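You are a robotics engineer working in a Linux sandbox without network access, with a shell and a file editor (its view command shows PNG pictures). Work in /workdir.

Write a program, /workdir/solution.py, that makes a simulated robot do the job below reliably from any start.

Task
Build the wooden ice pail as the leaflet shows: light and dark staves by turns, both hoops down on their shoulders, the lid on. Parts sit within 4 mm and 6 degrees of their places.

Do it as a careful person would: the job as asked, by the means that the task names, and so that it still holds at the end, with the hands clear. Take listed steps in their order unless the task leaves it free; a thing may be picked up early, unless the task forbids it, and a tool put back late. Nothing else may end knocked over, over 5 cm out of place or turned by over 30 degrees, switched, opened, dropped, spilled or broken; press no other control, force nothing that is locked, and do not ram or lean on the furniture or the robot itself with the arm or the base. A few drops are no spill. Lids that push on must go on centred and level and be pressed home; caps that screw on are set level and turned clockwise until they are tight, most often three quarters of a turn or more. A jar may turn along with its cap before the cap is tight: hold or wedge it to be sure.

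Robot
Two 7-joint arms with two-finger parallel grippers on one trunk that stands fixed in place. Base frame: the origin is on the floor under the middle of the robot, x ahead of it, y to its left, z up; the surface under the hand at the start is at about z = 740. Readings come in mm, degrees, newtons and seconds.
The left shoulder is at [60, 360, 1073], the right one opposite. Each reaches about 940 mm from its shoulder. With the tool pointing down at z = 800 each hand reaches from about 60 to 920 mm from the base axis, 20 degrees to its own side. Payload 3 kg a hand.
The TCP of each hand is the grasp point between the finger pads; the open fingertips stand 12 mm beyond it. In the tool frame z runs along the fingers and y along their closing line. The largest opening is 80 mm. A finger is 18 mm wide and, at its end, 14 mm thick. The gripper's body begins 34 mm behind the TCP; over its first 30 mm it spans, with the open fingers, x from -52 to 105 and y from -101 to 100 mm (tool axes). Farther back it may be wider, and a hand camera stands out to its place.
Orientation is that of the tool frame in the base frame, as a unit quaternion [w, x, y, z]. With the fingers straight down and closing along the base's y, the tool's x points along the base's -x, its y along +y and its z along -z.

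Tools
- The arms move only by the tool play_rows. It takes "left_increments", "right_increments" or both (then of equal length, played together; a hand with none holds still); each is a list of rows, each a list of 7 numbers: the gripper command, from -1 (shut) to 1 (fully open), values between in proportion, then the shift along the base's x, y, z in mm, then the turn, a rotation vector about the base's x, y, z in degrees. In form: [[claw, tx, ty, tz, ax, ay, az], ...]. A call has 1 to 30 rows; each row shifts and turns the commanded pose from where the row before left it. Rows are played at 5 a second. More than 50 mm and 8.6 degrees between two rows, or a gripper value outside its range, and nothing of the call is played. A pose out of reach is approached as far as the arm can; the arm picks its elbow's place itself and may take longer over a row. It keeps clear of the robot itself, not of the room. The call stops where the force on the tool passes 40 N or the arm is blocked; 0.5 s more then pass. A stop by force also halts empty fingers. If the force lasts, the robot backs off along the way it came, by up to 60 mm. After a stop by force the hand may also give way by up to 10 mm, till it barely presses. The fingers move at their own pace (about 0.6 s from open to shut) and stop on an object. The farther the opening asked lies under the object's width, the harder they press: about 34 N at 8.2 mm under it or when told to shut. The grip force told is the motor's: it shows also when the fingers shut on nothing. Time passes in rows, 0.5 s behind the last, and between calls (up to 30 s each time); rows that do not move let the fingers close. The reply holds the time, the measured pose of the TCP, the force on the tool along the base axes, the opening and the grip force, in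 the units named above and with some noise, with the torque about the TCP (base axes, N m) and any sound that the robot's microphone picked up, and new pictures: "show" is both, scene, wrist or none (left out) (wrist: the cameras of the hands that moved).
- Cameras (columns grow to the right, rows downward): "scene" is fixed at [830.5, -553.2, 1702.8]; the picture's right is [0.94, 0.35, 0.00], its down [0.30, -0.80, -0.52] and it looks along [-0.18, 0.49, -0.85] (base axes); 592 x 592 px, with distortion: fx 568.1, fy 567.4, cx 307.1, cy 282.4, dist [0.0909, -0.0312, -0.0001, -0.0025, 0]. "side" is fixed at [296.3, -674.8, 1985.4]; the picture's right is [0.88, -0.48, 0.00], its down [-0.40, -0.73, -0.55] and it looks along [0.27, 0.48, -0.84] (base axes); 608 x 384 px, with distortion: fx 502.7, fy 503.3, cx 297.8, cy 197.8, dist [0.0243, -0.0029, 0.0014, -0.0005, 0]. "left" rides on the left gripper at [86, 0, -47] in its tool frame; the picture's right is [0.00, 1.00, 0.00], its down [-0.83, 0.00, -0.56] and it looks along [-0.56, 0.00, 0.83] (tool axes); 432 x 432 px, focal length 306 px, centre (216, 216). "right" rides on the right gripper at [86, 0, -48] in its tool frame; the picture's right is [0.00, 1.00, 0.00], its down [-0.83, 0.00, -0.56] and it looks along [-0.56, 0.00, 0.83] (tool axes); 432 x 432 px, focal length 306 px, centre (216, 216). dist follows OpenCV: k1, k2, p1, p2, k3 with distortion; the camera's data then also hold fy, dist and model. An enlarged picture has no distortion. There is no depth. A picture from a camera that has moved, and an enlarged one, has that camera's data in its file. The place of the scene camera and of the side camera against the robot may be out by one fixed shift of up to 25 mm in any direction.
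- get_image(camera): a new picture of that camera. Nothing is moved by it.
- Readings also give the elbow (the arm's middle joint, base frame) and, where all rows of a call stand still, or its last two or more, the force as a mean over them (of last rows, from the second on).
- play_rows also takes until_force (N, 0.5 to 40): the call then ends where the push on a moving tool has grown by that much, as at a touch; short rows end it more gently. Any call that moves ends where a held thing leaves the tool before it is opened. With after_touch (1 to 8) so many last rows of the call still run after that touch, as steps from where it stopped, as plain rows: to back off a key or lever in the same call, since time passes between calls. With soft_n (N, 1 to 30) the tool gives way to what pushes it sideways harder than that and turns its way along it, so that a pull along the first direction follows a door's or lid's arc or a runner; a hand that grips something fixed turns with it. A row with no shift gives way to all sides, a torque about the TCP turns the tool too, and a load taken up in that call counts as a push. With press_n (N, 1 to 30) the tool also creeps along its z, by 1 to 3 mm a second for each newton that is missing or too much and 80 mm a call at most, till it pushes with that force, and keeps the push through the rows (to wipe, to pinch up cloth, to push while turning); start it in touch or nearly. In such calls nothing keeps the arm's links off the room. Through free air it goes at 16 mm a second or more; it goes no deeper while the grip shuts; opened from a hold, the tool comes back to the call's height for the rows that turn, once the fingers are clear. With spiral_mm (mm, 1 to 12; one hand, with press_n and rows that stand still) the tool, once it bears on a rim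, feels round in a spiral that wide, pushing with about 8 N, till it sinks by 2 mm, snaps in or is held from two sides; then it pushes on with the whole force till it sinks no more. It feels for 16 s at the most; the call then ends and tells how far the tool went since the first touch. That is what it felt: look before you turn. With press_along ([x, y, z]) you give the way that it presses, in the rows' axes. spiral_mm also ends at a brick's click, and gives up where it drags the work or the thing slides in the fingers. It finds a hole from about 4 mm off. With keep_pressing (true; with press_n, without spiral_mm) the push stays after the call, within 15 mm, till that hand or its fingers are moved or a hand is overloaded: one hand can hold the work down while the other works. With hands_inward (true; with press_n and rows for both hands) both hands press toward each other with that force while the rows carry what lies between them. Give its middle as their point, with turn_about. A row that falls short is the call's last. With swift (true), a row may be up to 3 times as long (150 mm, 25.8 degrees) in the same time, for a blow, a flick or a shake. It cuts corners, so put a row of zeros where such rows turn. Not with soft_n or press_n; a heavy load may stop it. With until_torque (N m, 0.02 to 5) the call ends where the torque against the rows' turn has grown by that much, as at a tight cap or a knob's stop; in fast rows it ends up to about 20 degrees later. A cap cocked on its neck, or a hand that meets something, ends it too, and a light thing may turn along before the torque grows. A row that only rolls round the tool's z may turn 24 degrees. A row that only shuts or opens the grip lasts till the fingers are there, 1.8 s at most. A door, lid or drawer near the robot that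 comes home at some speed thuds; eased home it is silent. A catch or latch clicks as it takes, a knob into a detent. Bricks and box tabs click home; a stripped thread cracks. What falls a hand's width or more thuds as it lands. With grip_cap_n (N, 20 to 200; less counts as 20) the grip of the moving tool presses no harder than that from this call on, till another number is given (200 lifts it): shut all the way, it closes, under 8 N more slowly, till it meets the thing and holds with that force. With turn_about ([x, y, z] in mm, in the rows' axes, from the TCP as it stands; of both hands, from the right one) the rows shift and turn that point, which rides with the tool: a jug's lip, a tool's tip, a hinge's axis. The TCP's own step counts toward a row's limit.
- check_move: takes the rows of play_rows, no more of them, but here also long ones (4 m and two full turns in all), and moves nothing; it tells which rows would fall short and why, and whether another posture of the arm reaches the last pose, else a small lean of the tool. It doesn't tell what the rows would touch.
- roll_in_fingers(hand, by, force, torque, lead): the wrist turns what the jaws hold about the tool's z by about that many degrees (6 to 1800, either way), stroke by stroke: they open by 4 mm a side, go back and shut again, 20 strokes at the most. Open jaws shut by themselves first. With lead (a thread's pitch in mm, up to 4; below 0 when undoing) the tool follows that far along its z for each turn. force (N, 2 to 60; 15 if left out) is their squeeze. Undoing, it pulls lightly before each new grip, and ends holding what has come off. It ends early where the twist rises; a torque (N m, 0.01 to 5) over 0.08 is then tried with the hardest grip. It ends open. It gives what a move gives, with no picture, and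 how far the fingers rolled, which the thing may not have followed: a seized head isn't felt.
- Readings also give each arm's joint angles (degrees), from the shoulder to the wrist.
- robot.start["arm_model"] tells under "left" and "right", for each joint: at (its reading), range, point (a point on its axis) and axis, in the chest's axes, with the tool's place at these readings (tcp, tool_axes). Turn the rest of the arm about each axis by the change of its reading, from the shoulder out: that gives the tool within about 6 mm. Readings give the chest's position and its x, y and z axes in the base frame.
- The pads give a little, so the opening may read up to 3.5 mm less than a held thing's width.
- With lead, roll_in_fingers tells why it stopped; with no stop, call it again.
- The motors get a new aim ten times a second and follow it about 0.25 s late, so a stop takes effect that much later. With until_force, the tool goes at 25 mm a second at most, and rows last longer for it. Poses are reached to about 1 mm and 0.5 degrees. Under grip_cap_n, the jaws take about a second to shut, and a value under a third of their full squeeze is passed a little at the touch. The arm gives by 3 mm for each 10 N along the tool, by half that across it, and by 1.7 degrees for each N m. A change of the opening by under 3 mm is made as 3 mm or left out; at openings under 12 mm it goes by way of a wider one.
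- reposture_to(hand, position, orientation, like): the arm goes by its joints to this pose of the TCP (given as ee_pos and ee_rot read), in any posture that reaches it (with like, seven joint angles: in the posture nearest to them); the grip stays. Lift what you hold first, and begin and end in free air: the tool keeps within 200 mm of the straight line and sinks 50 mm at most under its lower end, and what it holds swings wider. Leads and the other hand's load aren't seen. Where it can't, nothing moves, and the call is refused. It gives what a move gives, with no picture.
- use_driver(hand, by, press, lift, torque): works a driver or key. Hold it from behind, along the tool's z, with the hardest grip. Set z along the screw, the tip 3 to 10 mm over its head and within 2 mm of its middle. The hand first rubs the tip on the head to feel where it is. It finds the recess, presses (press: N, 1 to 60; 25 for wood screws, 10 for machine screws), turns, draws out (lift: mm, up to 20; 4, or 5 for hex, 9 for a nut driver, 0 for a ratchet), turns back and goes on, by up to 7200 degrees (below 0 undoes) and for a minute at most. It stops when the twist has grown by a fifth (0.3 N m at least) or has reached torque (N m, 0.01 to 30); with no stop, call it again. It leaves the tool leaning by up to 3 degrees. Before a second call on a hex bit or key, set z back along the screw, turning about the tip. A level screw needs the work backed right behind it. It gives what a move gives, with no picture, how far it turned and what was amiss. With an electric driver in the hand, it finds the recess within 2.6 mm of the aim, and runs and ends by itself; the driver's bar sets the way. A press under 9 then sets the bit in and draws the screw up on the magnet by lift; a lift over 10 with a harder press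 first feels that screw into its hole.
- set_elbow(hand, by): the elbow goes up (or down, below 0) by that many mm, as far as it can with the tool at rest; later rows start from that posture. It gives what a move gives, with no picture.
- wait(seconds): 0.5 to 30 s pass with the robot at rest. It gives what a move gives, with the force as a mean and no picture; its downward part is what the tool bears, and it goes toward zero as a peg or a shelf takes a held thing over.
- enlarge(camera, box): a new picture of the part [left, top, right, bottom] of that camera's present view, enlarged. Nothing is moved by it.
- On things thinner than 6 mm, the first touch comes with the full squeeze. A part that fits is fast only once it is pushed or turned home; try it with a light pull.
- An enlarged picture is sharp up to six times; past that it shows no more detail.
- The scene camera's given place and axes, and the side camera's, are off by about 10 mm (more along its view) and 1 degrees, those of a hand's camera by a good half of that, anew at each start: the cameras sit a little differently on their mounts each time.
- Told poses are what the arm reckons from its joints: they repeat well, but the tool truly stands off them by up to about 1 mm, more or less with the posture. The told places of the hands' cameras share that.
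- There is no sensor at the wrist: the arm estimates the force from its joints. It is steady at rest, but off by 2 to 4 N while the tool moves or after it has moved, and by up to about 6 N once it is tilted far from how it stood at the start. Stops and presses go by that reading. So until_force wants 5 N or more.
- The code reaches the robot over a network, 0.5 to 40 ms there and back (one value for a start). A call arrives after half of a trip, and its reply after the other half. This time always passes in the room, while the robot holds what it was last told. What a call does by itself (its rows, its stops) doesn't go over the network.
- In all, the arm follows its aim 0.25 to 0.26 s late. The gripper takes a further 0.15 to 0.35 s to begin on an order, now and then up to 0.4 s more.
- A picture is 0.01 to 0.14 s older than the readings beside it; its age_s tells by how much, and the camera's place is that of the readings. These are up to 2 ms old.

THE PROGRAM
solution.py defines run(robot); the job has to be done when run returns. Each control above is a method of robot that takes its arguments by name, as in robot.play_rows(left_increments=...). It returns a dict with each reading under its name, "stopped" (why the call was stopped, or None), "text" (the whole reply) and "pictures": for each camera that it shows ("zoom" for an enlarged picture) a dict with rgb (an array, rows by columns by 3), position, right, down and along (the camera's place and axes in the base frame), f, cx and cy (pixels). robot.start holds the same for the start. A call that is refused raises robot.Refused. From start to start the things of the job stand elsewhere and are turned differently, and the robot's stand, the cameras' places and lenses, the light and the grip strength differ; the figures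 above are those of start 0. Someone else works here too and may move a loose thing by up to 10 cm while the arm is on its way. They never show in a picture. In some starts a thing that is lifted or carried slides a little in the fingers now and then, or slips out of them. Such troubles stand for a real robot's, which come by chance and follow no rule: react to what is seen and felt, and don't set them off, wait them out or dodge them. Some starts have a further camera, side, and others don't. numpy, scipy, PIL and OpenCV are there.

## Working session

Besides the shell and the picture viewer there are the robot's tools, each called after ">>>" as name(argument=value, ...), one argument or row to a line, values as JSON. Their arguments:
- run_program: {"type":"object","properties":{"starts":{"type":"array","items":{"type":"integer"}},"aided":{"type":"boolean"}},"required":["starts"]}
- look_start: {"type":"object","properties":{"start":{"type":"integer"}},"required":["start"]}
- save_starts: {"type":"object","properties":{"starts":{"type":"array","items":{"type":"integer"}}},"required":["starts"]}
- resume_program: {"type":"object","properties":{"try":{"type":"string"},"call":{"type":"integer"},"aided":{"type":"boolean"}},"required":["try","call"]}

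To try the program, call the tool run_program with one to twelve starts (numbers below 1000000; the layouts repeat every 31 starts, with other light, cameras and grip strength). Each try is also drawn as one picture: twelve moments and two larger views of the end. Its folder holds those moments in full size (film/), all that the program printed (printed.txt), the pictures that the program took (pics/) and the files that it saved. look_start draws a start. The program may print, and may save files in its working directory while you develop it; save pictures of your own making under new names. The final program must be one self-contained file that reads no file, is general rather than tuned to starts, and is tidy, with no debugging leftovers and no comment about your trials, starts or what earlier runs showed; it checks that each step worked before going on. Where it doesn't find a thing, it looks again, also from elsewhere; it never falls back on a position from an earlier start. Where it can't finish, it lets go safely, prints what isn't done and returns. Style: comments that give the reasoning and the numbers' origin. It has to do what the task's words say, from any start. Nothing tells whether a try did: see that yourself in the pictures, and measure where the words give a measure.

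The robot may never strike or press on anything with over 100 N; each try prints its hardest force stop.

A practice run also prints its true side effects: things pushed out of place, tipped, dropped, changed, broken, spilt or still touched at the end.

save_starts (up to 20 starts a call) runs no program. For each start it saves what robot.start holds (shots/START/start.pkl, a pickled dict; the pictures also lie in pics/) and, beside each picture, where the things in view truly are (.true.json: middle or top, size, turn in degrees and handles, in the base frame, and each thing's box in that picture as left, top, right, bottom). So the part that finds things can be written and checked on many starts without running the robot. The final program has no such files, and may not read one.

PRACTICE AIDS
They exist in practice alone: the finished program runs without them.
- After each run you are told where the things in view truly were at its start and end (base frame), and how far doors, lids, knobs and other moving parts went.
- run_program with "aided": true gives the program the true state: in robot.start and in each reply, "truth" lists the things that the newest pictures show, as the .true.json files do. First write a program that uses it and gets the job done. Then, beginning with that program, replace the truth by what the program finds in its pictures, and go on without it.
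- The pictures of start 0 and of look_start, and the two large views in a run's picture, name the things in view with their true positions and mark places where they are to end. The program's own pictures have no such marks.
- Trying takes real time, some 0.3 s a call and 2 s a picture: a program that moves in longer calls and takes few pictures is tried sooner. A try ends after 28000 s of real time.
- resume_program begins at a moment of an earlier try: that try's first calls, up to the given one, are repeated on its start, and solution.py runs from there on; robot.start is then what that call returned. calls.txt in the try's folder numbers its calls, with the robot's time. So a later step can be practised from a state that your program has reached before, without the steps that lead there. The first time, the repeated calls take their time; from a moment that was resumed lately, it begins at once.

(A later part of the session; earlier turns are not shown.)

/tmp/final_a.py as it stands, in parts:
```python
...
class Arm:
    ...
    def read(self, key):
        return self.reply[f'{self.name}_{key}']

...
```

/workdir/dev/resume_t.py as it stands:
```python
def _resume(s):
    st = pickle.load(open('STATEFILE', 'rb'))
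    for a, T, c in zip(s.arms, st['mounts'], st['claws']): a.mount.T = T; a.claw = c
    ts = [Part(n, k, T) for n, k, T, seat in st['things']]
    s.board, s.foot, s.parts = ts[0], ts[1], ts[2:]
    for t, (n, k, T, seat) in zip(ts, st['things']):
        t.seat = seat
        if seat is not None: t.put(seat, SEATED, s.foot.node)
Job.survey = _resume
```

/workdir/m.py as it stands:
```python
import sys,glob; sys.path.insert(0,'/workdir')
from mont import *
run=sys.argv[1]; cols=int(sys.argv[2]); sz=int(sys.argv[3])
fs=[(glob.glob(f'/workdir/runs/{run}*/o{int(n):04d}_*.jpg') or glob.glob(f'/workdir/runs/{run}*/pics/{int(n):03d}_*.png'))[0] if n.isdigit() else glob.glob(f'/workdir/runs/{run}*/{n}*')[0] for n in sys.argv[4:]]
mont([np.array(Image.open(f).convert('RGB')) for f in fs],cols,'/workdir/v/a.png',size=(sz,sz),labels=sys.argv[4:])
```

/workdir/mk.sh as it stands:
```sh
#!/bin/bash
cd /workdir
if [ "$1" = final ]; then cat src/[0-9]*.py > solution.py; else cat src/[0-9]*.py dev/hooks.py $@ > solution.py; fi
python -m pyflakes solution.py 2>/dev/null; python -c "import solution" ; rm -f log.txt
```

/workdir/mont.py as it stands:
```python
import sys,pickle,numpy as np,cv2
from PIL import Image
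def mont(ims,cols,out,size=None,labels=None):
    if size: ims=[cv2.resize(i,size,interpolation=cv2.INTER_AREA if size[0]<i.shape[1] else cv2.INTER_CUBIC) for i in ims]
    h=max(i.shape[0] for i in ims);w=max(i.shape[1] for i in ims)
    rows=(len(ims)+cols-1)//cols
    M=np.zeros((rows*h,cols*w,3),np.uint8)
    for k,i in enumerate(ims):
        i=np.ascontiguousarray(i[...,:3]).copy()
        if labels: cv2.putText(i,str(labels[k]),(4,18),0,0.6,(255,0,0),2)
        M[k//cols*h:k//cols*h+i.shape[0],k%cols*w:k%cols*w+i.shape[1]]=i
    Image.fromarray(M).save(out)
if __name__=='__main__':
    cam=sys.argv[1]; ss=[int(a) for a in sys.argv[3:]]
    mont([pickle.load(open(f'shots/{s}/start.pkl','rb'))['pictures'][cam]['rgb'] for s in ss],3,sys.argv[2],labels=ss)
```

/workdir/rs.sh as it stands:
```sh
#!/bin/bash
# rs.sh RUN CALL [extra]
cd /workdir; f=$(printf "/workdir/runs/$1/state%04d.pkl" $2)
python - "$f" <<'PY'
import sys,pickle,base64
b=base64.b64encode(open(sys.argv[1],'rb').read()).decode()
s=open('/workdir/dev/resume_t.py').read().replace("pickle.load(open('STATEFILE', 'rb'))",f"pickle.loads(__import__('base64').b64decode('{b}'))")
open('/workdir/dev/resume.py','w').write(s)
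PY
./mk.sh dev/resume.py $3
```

View /workdir/v/a.png

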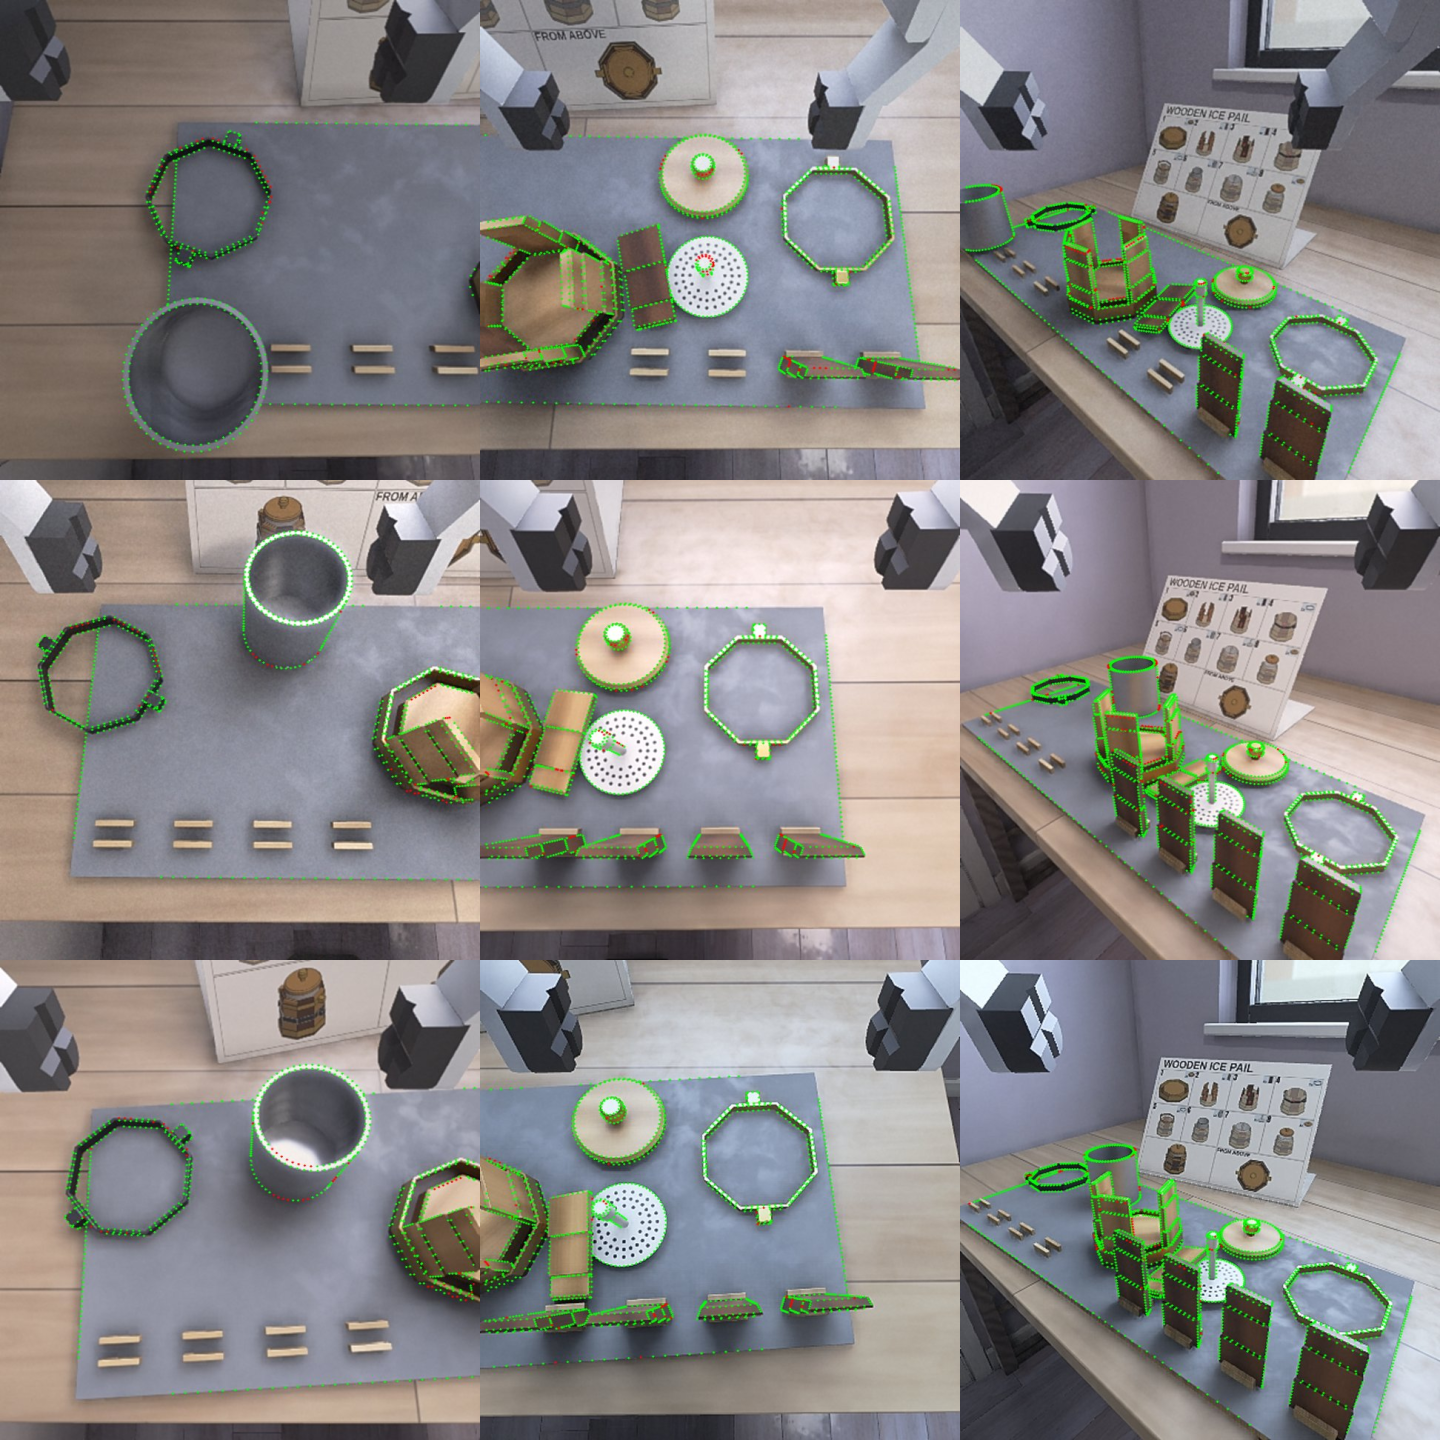

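```bash
cd /workdir && ./rs.sh 049_start112 261 && sed -n 259,263p runs/049_start112/calls.txt | cut -c1-150
```

```text
259 514.8 s play_rows
260 517.5 s reposture_to
261 518.8 s play_rows
262 521.0 s check_move
263 524.3 s play_rows
```

>>> resume_program(
  try="049_start112",
  call=261,
  aided=true,
)

```text
start 112: the program ran to its end; ended at 1473 s after 585 calls; force stops 1, the hardest at 40 N; side effects: none; picture: runs/050_start112/film.png
truly, at the start (base frame, mm): pail foot middle [760.0, -48.0, 764.0], turned -92.0 degrees; light stave middle [617.0, 62.0, 804.0], turned -92.0 degrees; dark stave middle [611.0, -148.0, 804.0], turned -92.0 degrees; light stave middle [620.0, 145.0, 804.0], turned -92.0 degrees; dark stave middle [609.0, -231.0, 804.0], turned -92.0 degrees; light stave middle [622.0, 227.0, 804.0], turned -92.0 degrees; dark stave middle [606.0, -314.0, 804.0], turned -92.0 degrees; light stave middle [625.0, 310.0, 804.0], turned -92.0 degrees; dark stave middle [604.0, -397.0, 804.0], turned -92.0 degrees; black hoop middle [763.0, 282.0, 757.0], turned -178.0 degrees; brass hoop middle [763.0, -378.0, 755.0], turned -171.0 degrees; steel liner middle [746.0, 137.0, 801.0], turned 172.0 degrees; drain plate middle [694.0, -220.0, 793.0], turned -57.0 degrees; pail lid middle [827.0, -208.0, 770.0], turned -92.0 degrees; grey work board middle [730.0, -47.0, 750.0], turned -92.0 degrees; door lever middle [389.0, 622.0, 1021.0], turned to -0.0 degrees (shut 0.0, open 40.0)
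truly, at the end (base frame, mm): pail foot middle [714.0, -44.0, 764.0], turned -78.0 degrees; light stave middle [657.0, -57.0, 814.0], turned -78.0 degrees; dark stave middle [665.0, -12.0, 814.0], turned -122.0 degrees; light stave middle [726.0, -101.0, 814.0], turned 12.0 degrees; dark stave middle [683.0, -93.0, 814.0], turned -33.0 degrees; light stave middle [702.0, 13.0, 814.0], turned -167.0 degrees; dark stave middle [746.0, 5.0, 814.0], turned 147.0 degrees; light stave middle [772.0, -32.0, 814.0], turned 102.0 degrees; dark stave middle [763.0, -76.0, 814.0], turned 57.0 degrees; black hoop middle [714.0, -45.0, 811.0], turned 102.0 degrees; brass hoop middle [714.0, -44.0, 851.0], turned -78.0 degrees; steel liner middle [715.0, -44.0, 831.0], turned 176.0 degrees; drain plate middle [714.0, -44.0, 827.0], turned -71.0 degrees; pail lid middle [714.0, -45.0, 897.0], turned -80.0 degrees; door lever middle [389.0, 622.0, 1021.0], turned to -0.0 degrees (shut 0.0, open 40.0)
truly, parts that move: door lever turns from 0 (shut) to 40 (open) degrees: -0 at the start, -0 to -0 on the way, -0 at the end
Setback: the left arm was stopped on its way: stopped in row 6 (left hand): the held thing left the tool; the commanded pose is now the measured one.
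Setback: the drain plate is not where it was.
The pail is built.
calls 585 pics 119 robot time 1470.8 real 1290 cpu 252 elbows 398.0 -430.0
```

```bash
cd /workdir && grep -n "STOP  in\|SETBACK\|hand\|held\|again\|40 N\|passed" runs/050_start112/log.txt | cut -c1-230 | head -40; head -30 runs/050_start112/log.txt | cut -c1-200
```

```text
6:[  15 t 540.3]    took light stave w 50.5 f 33.2 inhand [ 0.51 -0.61 -0.79  0.66  0.04  0.09] [] F [-2.6, 1.0, 6.4]
7:[  17 t 544.5]    hand over from left [-1.8  -0.09  8.78  0.   75.    0.  ] to [  8.1   0.  101.5 180.   -0.    0. ]
10:[  25 t 553.8]     check held True [-3.5   2.9   1.39  6.81 -3.32 -4.26] [0.2, 0.56, 0.55] w 49.9
15:[  35 t 572.9]    handed 49.0 [0.0, -1.8, 0.0] [ 0.46  0.07 -1.22  0.44  0.31  0.19]
18:[  44 t 582.0]     check held True [-0.82 -0.11 -0.37  0.27  0.16 -0.14] [0.65, 0.65, 0.65] w 49.0
19:[  47 t 592.3]     STOP  row 11 (right hand): the force on the tool changed by as much as [1.1, -0.5, 4.3] [754.5, -280.2, 851.0] w 49.0 []
26:[  63 t 614.7]   took light stave w 7.8 f 32.7 inhand [ 0.27 -0.67  0.25 -0.07 -0.08 -0.17] [] F [1.2, -1.1, 1.7]
27:[  69 t 622.1]    meas True off [  4.14  -0.63 133.4   -0.13   0.31   0.03] inhand [ 0.45  0.14  0.24 -0.41  0.02  0.04] foot [714.36 -43.36 749.76  12.05] [0.86, 0.9, 0.85, 0.85] F [0.5, -3.2, -2.1]
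28:[  73 t 629.8]    meas False off [ 6.26  0.32 25.76  0.03 -0.1   0.02] inhand [ 0.45  0.14  0.24 -0.41  0.02  0.04] foot [714.47 -43.08 749.79  12.05] [0.88] F [0.4, -2.1, 0.8]
29:[  78 t 637.6]    STOP  row 9 (right hand): the force on the tool changed by as much as  [2.5, -0.2, 1.3] [726.8, -97.5, 861.2] w 7.8 []
37:[  97 t 662.6]   took light stave w 8.1 f 32.8 inhand [-0.05 -0.23 -0.39  0.12  0.08 -0.07] [] F [0.6, 0.6, 0.7]
38:[ 100 t 668.4]   STOP  row 6 (left hand): the held thing left the tool; the commanded p [0.2, 1.4, -0.7] [653.5, 152.5, 993.4] w 0.0 [248.1, 356.9, 1339.8] [-14.7, 22.5, 37.8, 105.4, -16.5, 57.8, -89.3] ['heard: thud']
39:[ 100 t 668.4]   SETBACK in add the left arm was stopped on its way: stopped in row 6 (left hand): the held thing left the tool; the commanded pose is now the measured one []
40:[ 107 t 677.6] hands free
42:[ 127 t 703.3]  again light stave found [703.31 207.81 766.36] lean 79 xz 0.98 [0.71, 0.71, 0.71, 0.7, 0.59, 0.59]
64:[ 141 t 753.6]    took light stave w 52.5 f 32.7 inhand [ 2.24  0.03 -2.83  0.25 -0.05  0.03] [] F [-1.3, 1.0, 3.7]
65:[ 143 t 757.6]    hand over from left [ 15.22   0.    20.75   0.   -60.    -0.  ] to [  8.1   0.  101.5   0.  180.    0. ]
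68:[ 151 t 770.0]     check held True [ 2.08 -0.67 -0.92  0.22  0.38 -0.59] [0.66, 0.65] w 52.5
73:[ 161 t 788.8]    handed 48.7 [0.5, -2.5, 1.2] [-0.76 -0.03  0.04  0.01  0.05 -0.08]
76:[ 170 t 801.5]     check held True [-2.41  0.02  1.52  0.19  0.74 -0.77] [0.63, 0.65] w 48.7
77:[ 173 t 812.3]     STOP  row 12 (right hand): the force on the tool changed by as much as [0.7, -1.2, 4.2] [754.2, -279.1, 852.1] w 48.4 []
84:[ 189 t 834.7]   took light stave w 7.5 f 32.8 inhand [ 0.06 -0.25  0.84  0.04 -0.1   0.14] [] F [-0.3, -0.3, 2.4]
85:[ 195 t 842.9]    meas True off [  4.48  -0.48 133.18   0.12   0.99   0.35] inhand [ 0.18  0.26  0.47  0.95  0.04 -0.14] foot [714.32 -43.16 749.8   12.1 ] [0.85, 0.9, 0.87, 0.87] F [0.9, -1.7, 1.1]
86:[ 199 t 850.7]    meas False off [ 5.96 -0.07 25.52 -0.13  0.03 -0.19] inhand [ 0.18  0.26  0.47  0.95  0.04 -0.14] foot [714.15 -43.27 749.73  12.13] [0.89] F [-0.5, -1.5, 1.4]
87:[ 204 t 858.8]    STOP  row 9 (right hand): the force on the tool changed by as much as  [-0.6, -0.6, 1.8] [702.6, 11.6, 861.8] w 7.5 []
95:[ 223 t 885.7]   took light stave w 8.1 f 33.2 inhand [ 0.35  0.6   0.16 -0.    0.22  0.02] [] F [1.2, -0.2, 2.9]
96:[ 229 t 896.3]    meas True off [  4.9   -5.03 134.26  -0.48   0.23  -0.15] inhand [ 0.41 -0.26 -0.37  0.14  0.09 -0.02] foot [714.27 -38.88 748.5   12.63] [0.78, 0.73, 0.75, 0.77, 0.76] F [0.6, 1.6, 0.5]
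97:[ 233 t 904.2]    meas False off [ 7.3   3.   28.74 -0.06  0.05  0.28] inhand [ 0.41 -0.26 -0.37  0.14  0.09 -0.02] foot [713.66 -41.6  745.48  12.18] [0.88, 0.88] F [-0.9, -0.8, 1.6]
98:[ 238 t 913.0]    STOP  row 8 (left hand): the force on the tool changed by as much as w [-0.2, -1.2, 2.1] [769.2, -30.6, 859.3] w 8.1 []
106:[ 257 t 939.5]   took dark stave w 7.5 f 32.6 inhand [-0.24 -0.18  0.77 -0.22  0.25  0.2 ] [] F [-0.4, -2.8, 2.7]
107:[ 263 t 947.0]    meas True off [  4.16  -0.68 132.74  -0.03   1.4    0.66] inhand [-0.88  0.26  1.11  1.    0.23 -0.15] foot [714.   -43.55 749.56  12.06] [0.86, 0.85, 0.84, 0.84] F [1.8, -2.1, -0.7]
108:[ 267 t 954.9]    meas False off [ 4.89  0.1  25.04 -0.03  0.26  0.15] inhand [-0.88  0.26  1.11  1.    0.23 -0.15] foot [714.01 -43.66 749.62  12.07] [0.89] F [0.0, -1.2, 3.3]
109:[ 272 t 962.7]    STOP  row 9 (right hand): the force on the tool changed by as much as  [-0.2, -1.4, 2.1] [666.5, -13.1, 861.8] w 7.5 []
117:[ 291 t 988.5]   took dark stave w 8.1 f 32.8 inhand [ 0.66 -0.06 -0.7   0.03 -0.15 -0.1 ] [] F [-1.3, -1.3, 2.7]
118:[ 297 t 996.3]    meas True off [  5.52  -0.85 132.69   0.16  -0.04   0.34] inhand [ 0.25  0.08 -0.6   0.   -0.16  0.09] foot [714.45 -43.79 749.21  12.02] [0.84, 0.85, 0.82, 0.82] F [0.2, -1.7, 1.0]
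119:[ 301 t1004.3]    meas False off [ 6.5   0.59 24.41  0.16 -0.08 -0.17] inhand [ 0.25  0.08 -0.6   0.   -0.16  0.09] foot [714.1  -43.9  749.69  12.03] [0.89] F [-0.8, -3.4, 2.1]
120:[ 306 t1012.0]    STOP  row 7 (right hand): the force on the tool changed by as much as  [-0.3, -3.4, 4.0] [683.9, -90.2, 860.4] w 8.1 []
128:[ 325 t1039.1]   took dark stave w 7.5 f 33.3 inhand [ 0.54 -0.17  0.41  0.33  0.1  -0.18] [] F [-0.7, -0.8, 4.0]
129:[ 331 t1048.9]    meas True off [  5.4   -0.95 133.55  -0.61   0.7   -0.36] inhand [-0.16  0.24  0.1   1.13 -0.13 -0.03] foot [714.49 -43.29 749.73  12.11] [0.89, 0.85, 0.82, 0.82] F [1.4, -1.0, 0.0]
130:[ 335 t1057.1]    meas False off [ 6.17 -0.93 24.95 -0.14 -0.19  0.2 ] inhand [-0.16  0.24  0.1   1.13 -0.13 -0.03] foot [714.5  -43.03 749.63  12.06] [0.89] F [0.8, 1.1, 1.1]
[   2 t   0.0] === add light stave
[   2 t   0.0]   ASIDE light stave [595.32 -15.97 753.61] lean 93
[   3 t   0.0]    plan light stave left dislike 12 slot 77 [605.42  38.34] yaw -100>-100 tilt 12>12 stretch 547 547 []
[   7 t 526.4]     look light stave True [605.84  40.78 764.14  79.95  65.32 -75.87] [0.8, 0.65, 0.3, 0.36, 0.8]
[  11 t 533.8]     look light stave True [605.84  41.54 764.36  80.08  65.69 -75.71] [0.82, 0.7, 0.18, 0.25, 0.84]
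[  15 t 540.3]    took light stave w 50.5 f 33.2 inhand [ 0.51 -0.61 -0.79  0.66  0.04  0.09] [] F [-2.6, 1.0, 6.4]
[  17 t 544.5]    hand over from left [-1.8  -0.09  8.78  0.   75.    0.  ] to [  8.1   0.  101.5 180.   -0.    0. ]
[  19 t 548.0]     swung left True [650.89 138.11 997.05] [-7.7, 18.8, 18.9, 113.5, 59.9, 55.5, -118.9] [238.0, 357.1, 1347.0]
[  22 t 552.8]     swung right True [ 650.36  -27.82 1062.68] [19.7, 17.2, 0.4, 105.9, 64.0, 55.6, -108.1] [222.1, -300.9, 1350.9]
[  25 t 553.8]     check held True [-3.5   2.9   1.39  6.81 -3.32 -4.26] [0.2, 0.56, 0.55] w 49.9
[  29 t 562.5]     trim [ 0.25  0.65 -0.21  0.07 -0.14  0.  ]
[  30 t 563.2]     trimmed [ 0.4  -0.15 -0.69 -0.01 -0.21  0.03]
[  31 t 565.1]     trim [ 0.16 -0.56 -0.42 -0.01 -0.21  0.03]
[  32 t 565.9]     trimmed [ 0.08 -0.16 -0.25 -0.31  0.07 -0.08]
[  35 t 572.9]    handed 49.0 [0.0, -1.8, 0.0] [ 0.46  0.07 -1.22  0.44  0.31  0.19]
[  38 t 576.5]    plan light stave right dislike -0 slot -102 [ 754.19 -271.31] yaw 85>90 tilt 50>0 stretch 578 613 []
[  40 t 579.6]     swung right True [ 754.25 -278.94 1039.81] [2.9, 28.8, 4.7, 82.6, -2.3, 68.9, -82.2] [284.0, -341.9, 1309.9]
[  44 t 582.0]     check held True [-0.82 -0.11 -0.37  0.27  0.16 -0.14] [0.65, 0.65, 0.65] w 49.0
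[  47 t 592.3]     STOP  row 11 (right hand): the force on the tool changed by as much as [1.1, -0.5, 4.3] [754.5, -280.2, 851.0] w 49.0 []
[  52 t 600.2]    set down
[  52 t 600.2]  set aside light stave [ 753.95 -271.28  749.87   -0.3     0.3   -90.02] []
[  52 t 600.2] === add light stave
[  53 t 600.2]  plan light stave right dislike 0 slot -90 [724.95 -94.01] yaw -0>12 tilt 0>0 stretch 613 627 []
[  57 t 606.1]    look light stave True [ 754.35 -271.87  749.98    0.13   -0.13  -90.4 ] [0.84, 0.84]
[  61 t 611.2]    look light stave True [ 754.39 -271.8   749.85    0.11   -0.19  -90.4 ] [0.87, 0.9]
[  63 t 614.7]   took light stave w 7.8 f 32.7 inhand [ 0.27 -0.67  0.25 -0.07 -0.08 -0.17] [] F [1.2, -1.1, 1.7]
[  69 t 622.1]    meas True off [  4.14  -0.63 133.4   -0.13   0.31   0.03] inhand [ 0.45  0.14  0.24 -0.41  0.02  0.04] foot [714.36 -43.36 749.76  12.05] [0.86, 0.9, 0.85, 0.85] F [0.5, -3.2, -2.1]
[  73 t 629.8]    meas False off [ 6.26  0.32 25.76  0.03 -0.1   0.02] inhand [ 0.45  0.14  0.24 -0.41  0.02  0.04] foot [714.47 -43.08 749.79  12.05] [0.88] F [0.4, -2.1, 0.8]
[  78 t 637.6]    STOP  row 9 (right hand): the force on the tool changed by as much as  [2.5, -0.2, 1.3] [726.8, -97.5, 861.2] w 7.8 []
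[  78 t 637.6]   lower True off [-0.28  0.35  0.13 -0.01 -0.03 -0.03] F [2.5, -0.2, 1.3] [0.19, 0.38, 0.06]
```

```bash
cd /workdir && sed -n 88,104p runs/050_start112/log.txt | cut -c1-260; ls runs/050_start112/o02[23]*; python m.py 050_start112 3 500 228 229 233; grep -n "drain" runs/050_start112/log.txt | cut -c1-200
```

```text
[ 204 t 858.8]   lower True off [ 0.19 -0.36  0.65 -0.09  0.01 -0.17] F [-0.6, -0.6, 1.8] [0.23, -0.11, -0.03]
[ 212 t 868.0]    PARTS li 0.81/207 li 0.80/181 li 0.85/150
[ 212 t 868.0]   inspect light stave [ 0.  0.  0.  0.  0. -0.] foot [714.79 -42.79 748.46  12.27] []
[ 212 t 868.0] === add light stave
[ 213 t 868.0]  plan light stave left dislike 6 slot 0 [765.58 -31.74] yaw 88>-78 tilt 23>23 stretch 493 675 []
[ 217 t 877.3]    look light stave True [632.01 311.82 748.89  -0.18  -0.31 178.22] [0.83, 0.83]
[ 221 t 882.4]    look light stave True [632.04 312.23 748.69  -0.08  -0.34 178.24] [0.83, 0.8]
[ 223 t 885.7]   took light stave w 8.1 f 33.2 inhand [ 0.35  0.6   0.16 -0.    0.22  0.02] [] F [1.2, -0.2, 2.9]
[ 229 t 896.3]    meas True off [  4.9   -5.03 134.26  -0.48   0.23  -0.15] inhand [ 0.41 -0.26 -0.37  0.14  0.09 -0.02] foot [714.27 -38.88 748.5   12.63] [0.78, 0.73, 0.75, 0.77, 0.76] F [0.6, 1.6, 0.5]
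[ 233 t 904.2]    meas False off [ 7.3   3.   28.74 -0.06  0.05  0.28] inhand [ 0.41 -0.26 -0.37  0.14  0.09 -0.02] foot [713.66 -41.6  745.48  12.18] [0.88, 0.88] F [-0.9, -0.8, 1.6]
[ 238 t 913.0]    STOP  row 8 (left hand): the force on the tool changed by as much as w [-0.2, -1.2, 2.1] [769.2, -30.6, 859.3] w 8.1 []
[ 238 t 913.0]   lower True off [ 0.22 -0.1   0.41 -0.03  0.13  0.3 ] F [-0.2, -1.2, 2.1] [0.09, -0.08, 0.08]
[ 246 t 923.2]    PARTS li 0.78/207 li 0.81/186 li 0.81/150 li 0.83/118
[ 246 t 923.2]   inspect light stave [ 0.  0.  0.  0.  0. -0.] foot [714.66 -42.51 748.53  12.26] []
[ 246 t 923.2] === add dark stave
[ 247 t 923.2]  plan dark stave right dislike 0 slot 135 [670.9 -14.4] yaw 88>57 tilt 0>0 stretch 506 611 []
[ 251 t 930.8]    look dark stave True [ 618.9  -148.55  749.97   -0.22   -0.12  178.21] [0.89, 0.89]
runs/050_start112/o0221_look.jpg
runs/050_start112/o0228_meas.jpg
runs/050_start112/o0229_meas.jpg
runs/050_start112/o0233_meas.jpg
55:[ 127 t 703.3] drain plate [ 695.48 -219.5   748.74    0.04    0.2    -4.02]
179:[ 488 t1293.7] === add drain plate
180:[ 489 t1293.7]  plan drain plate right dislike 0 slot -30 [714.93 -42.69] yaw 116>102 tilt 0>-0 stretch 565 639 []
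181:[ 493 t1305.2]    look drain plate False [ 695.48 -219.5   748.74    0.04    0.2    -4.02] [0.05, 0.08]
182:[ 493 t1305.2]    SETBACK in take the drain plate is not where it was []
185:[ 516 t1334.8]  again drain plate found [ 685.3  -271.85  792.9 ] lean 0 xz -0.00 [0.84, 0.49, 0.47, 0.45, 0.4, 0.38]
198:[ 516 t1334.8] drain plate [ 685.37 -271.78  748.8     0.13    0.25  -10.22]
201:[ 516 t1334.8] === add drain plate
202:[ 517 t1334.8]  plan drain plate right dislike 0 slot -30 [714.87 -43.21] yaw -10>-17 tilt 0>0 stretch 546 640 []
203:[ 521 t1370.4]    look drain plate True [ 685.23 -271.34  749.57   -0.05   -0.04  -10.22] [0.92, 0.92]
204:[ 525 t1375.5]    look drain plate True [ 685.21 -271.38  749.51   -0.05   -0.09  -10.22] [0.94, 0.92]
205:[ 527 t1378.7]   took drain plate w 15.1 f 32.9 inhand [-0.18  0.04  0.09  0.05  0.02  0.35] [] F [-0.8, -2.3, 1.1]
211:[ 551 t1416.7]   inspect drain plate [-0.  0. -0. -0.  0.  0.] foot [714.37 -42.14 748.78  12.33] []
```

View /workdir/v/a.png

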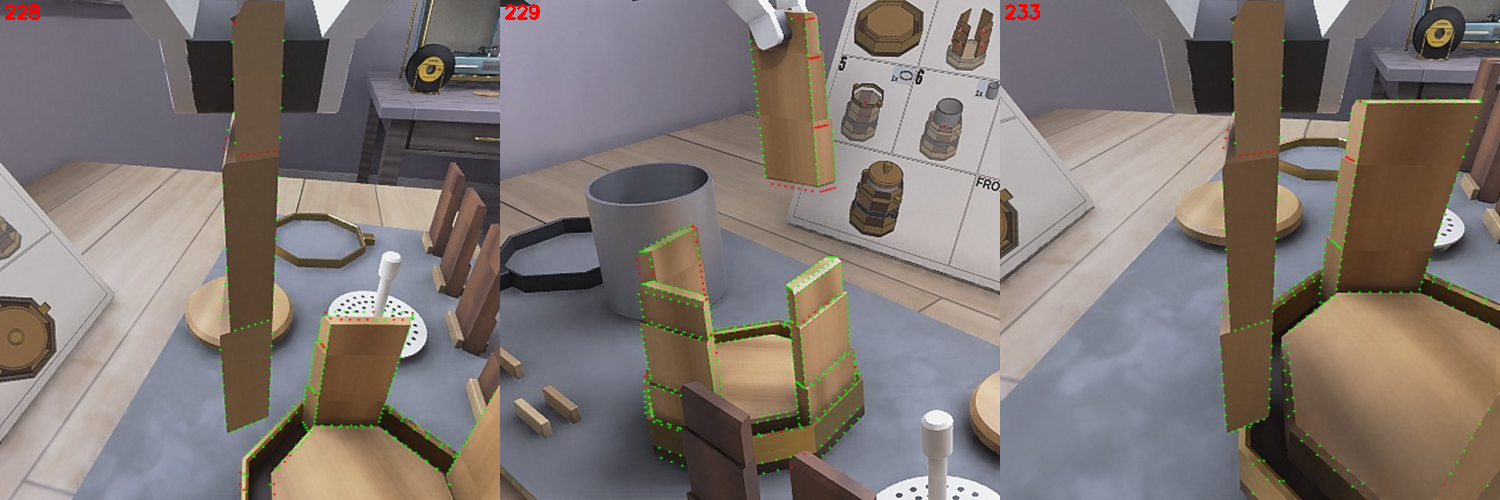

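```bash
cd /workdir && python - <<'E'
import glob,re,numpy as np
for pat in ('runs/045_*','runs/043_*','runs/042_*','runs/049_*','runs/050_*'):
  for d in sorted(glob.glob(pat)):
    try: L=open(d+'/log.txt').read()
    except: continue
    z=[float(m.split()[2]) for m in re.findall(r'meas \w+ off .*? foot \[(.*?)\]',L)]
    if z: print(d[5:],len(z),'%.1f %.1f'%(min(z),max(z)),end=' | ')
E
```

```text
045_start108 27 749.0 750.0 | 045_start110 1 749.4 749.4 | 045_start112 27 746.0 749.9 | 045_start114 27 748.6 752.0 | 045_start115 27 748.5 749.9 | 045_start116 27 748.7 749.9 | 045_start117 27 748.7 750.1 | 043_start75 27 748.3 749.4 | 043_start85 27 748.7 749.9 | 043_start86 27 748.9 750.2 | 043_start87 27 748.5 749.5 | 043_start88 27 747.6 749.8 | 043_start89 27 748.9 751.1 | 043_start90 27 748.7 750.1 | 043_start91 29 747.9 749.7 | 043_start92 27 748.9 750.2 | 043_start93 27 748.8 749.7 | 043_start94 27 748.6 749.6 | 043_start95 27 748.9 750.0 | 042_start73 27 748.7 749.8 | 042_start74 27 747.6 749.6 | 042_start76 28 748.8 749.6 | 042_start77 27 748.5 750.0 | 042_start78 27 748.9 750.1 | 042_start79 27 749.1 750.1 | 042_start80 27 748.5 749.9 | 042_start81 27 748.8 749.5 | 042_start82 33 748.6 750.0 | 042_start83 15 748.8 749.6 | 042_start84 27 748.8 750.4 | 049_start110 11 748.6 749.6 | 049_start112 3 748.8 750.0 | 049_start114 13 748.8 752.0 | 049_start115 13 748.7 750.0 | 049_start116 7 749.2 749.8 | 049_start117 7 748.9 750.1 | 050_start112 24 745.5 749.8 | 
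```

```bash
cd /workdir && cp -r src /tmp/src_bak11 && ./mk.sh final && python dev/lint.py; wc -l solution.py; grep -n "open(\|pickle\|truth\|import " solution.py; grep -n "print(" solution.py; cp solution.py /tmp/final_b.py; md5sum solution.py
```

```text
unused global run 2211
2226 solution.py
14:import heapq
15:import itertools
16:from collections import defaultdict, namedtuple
18:import cv2
19:import numpy as np
20:from numpy.linalg import inv, norm
21:from scipy.linalg import block_diag
22:from scipy.spatial import ConvexHull, KDTree
23:from scipy.spatial.transform import Rotation
1959:                    print(f'While putting a part down: {setback}.')
2207:                print(f'Setback: {trouble}.')
2218:        print('The pail is built.')
2222:    print(f'Not finished: {trouble}.  Not on the pail: {", ".join(left)}.')
2226:        print(f'The hands could not be drawn back: {error}.')
90a4665d91e2dba2149a9ea4220d1d34  solution.py
```

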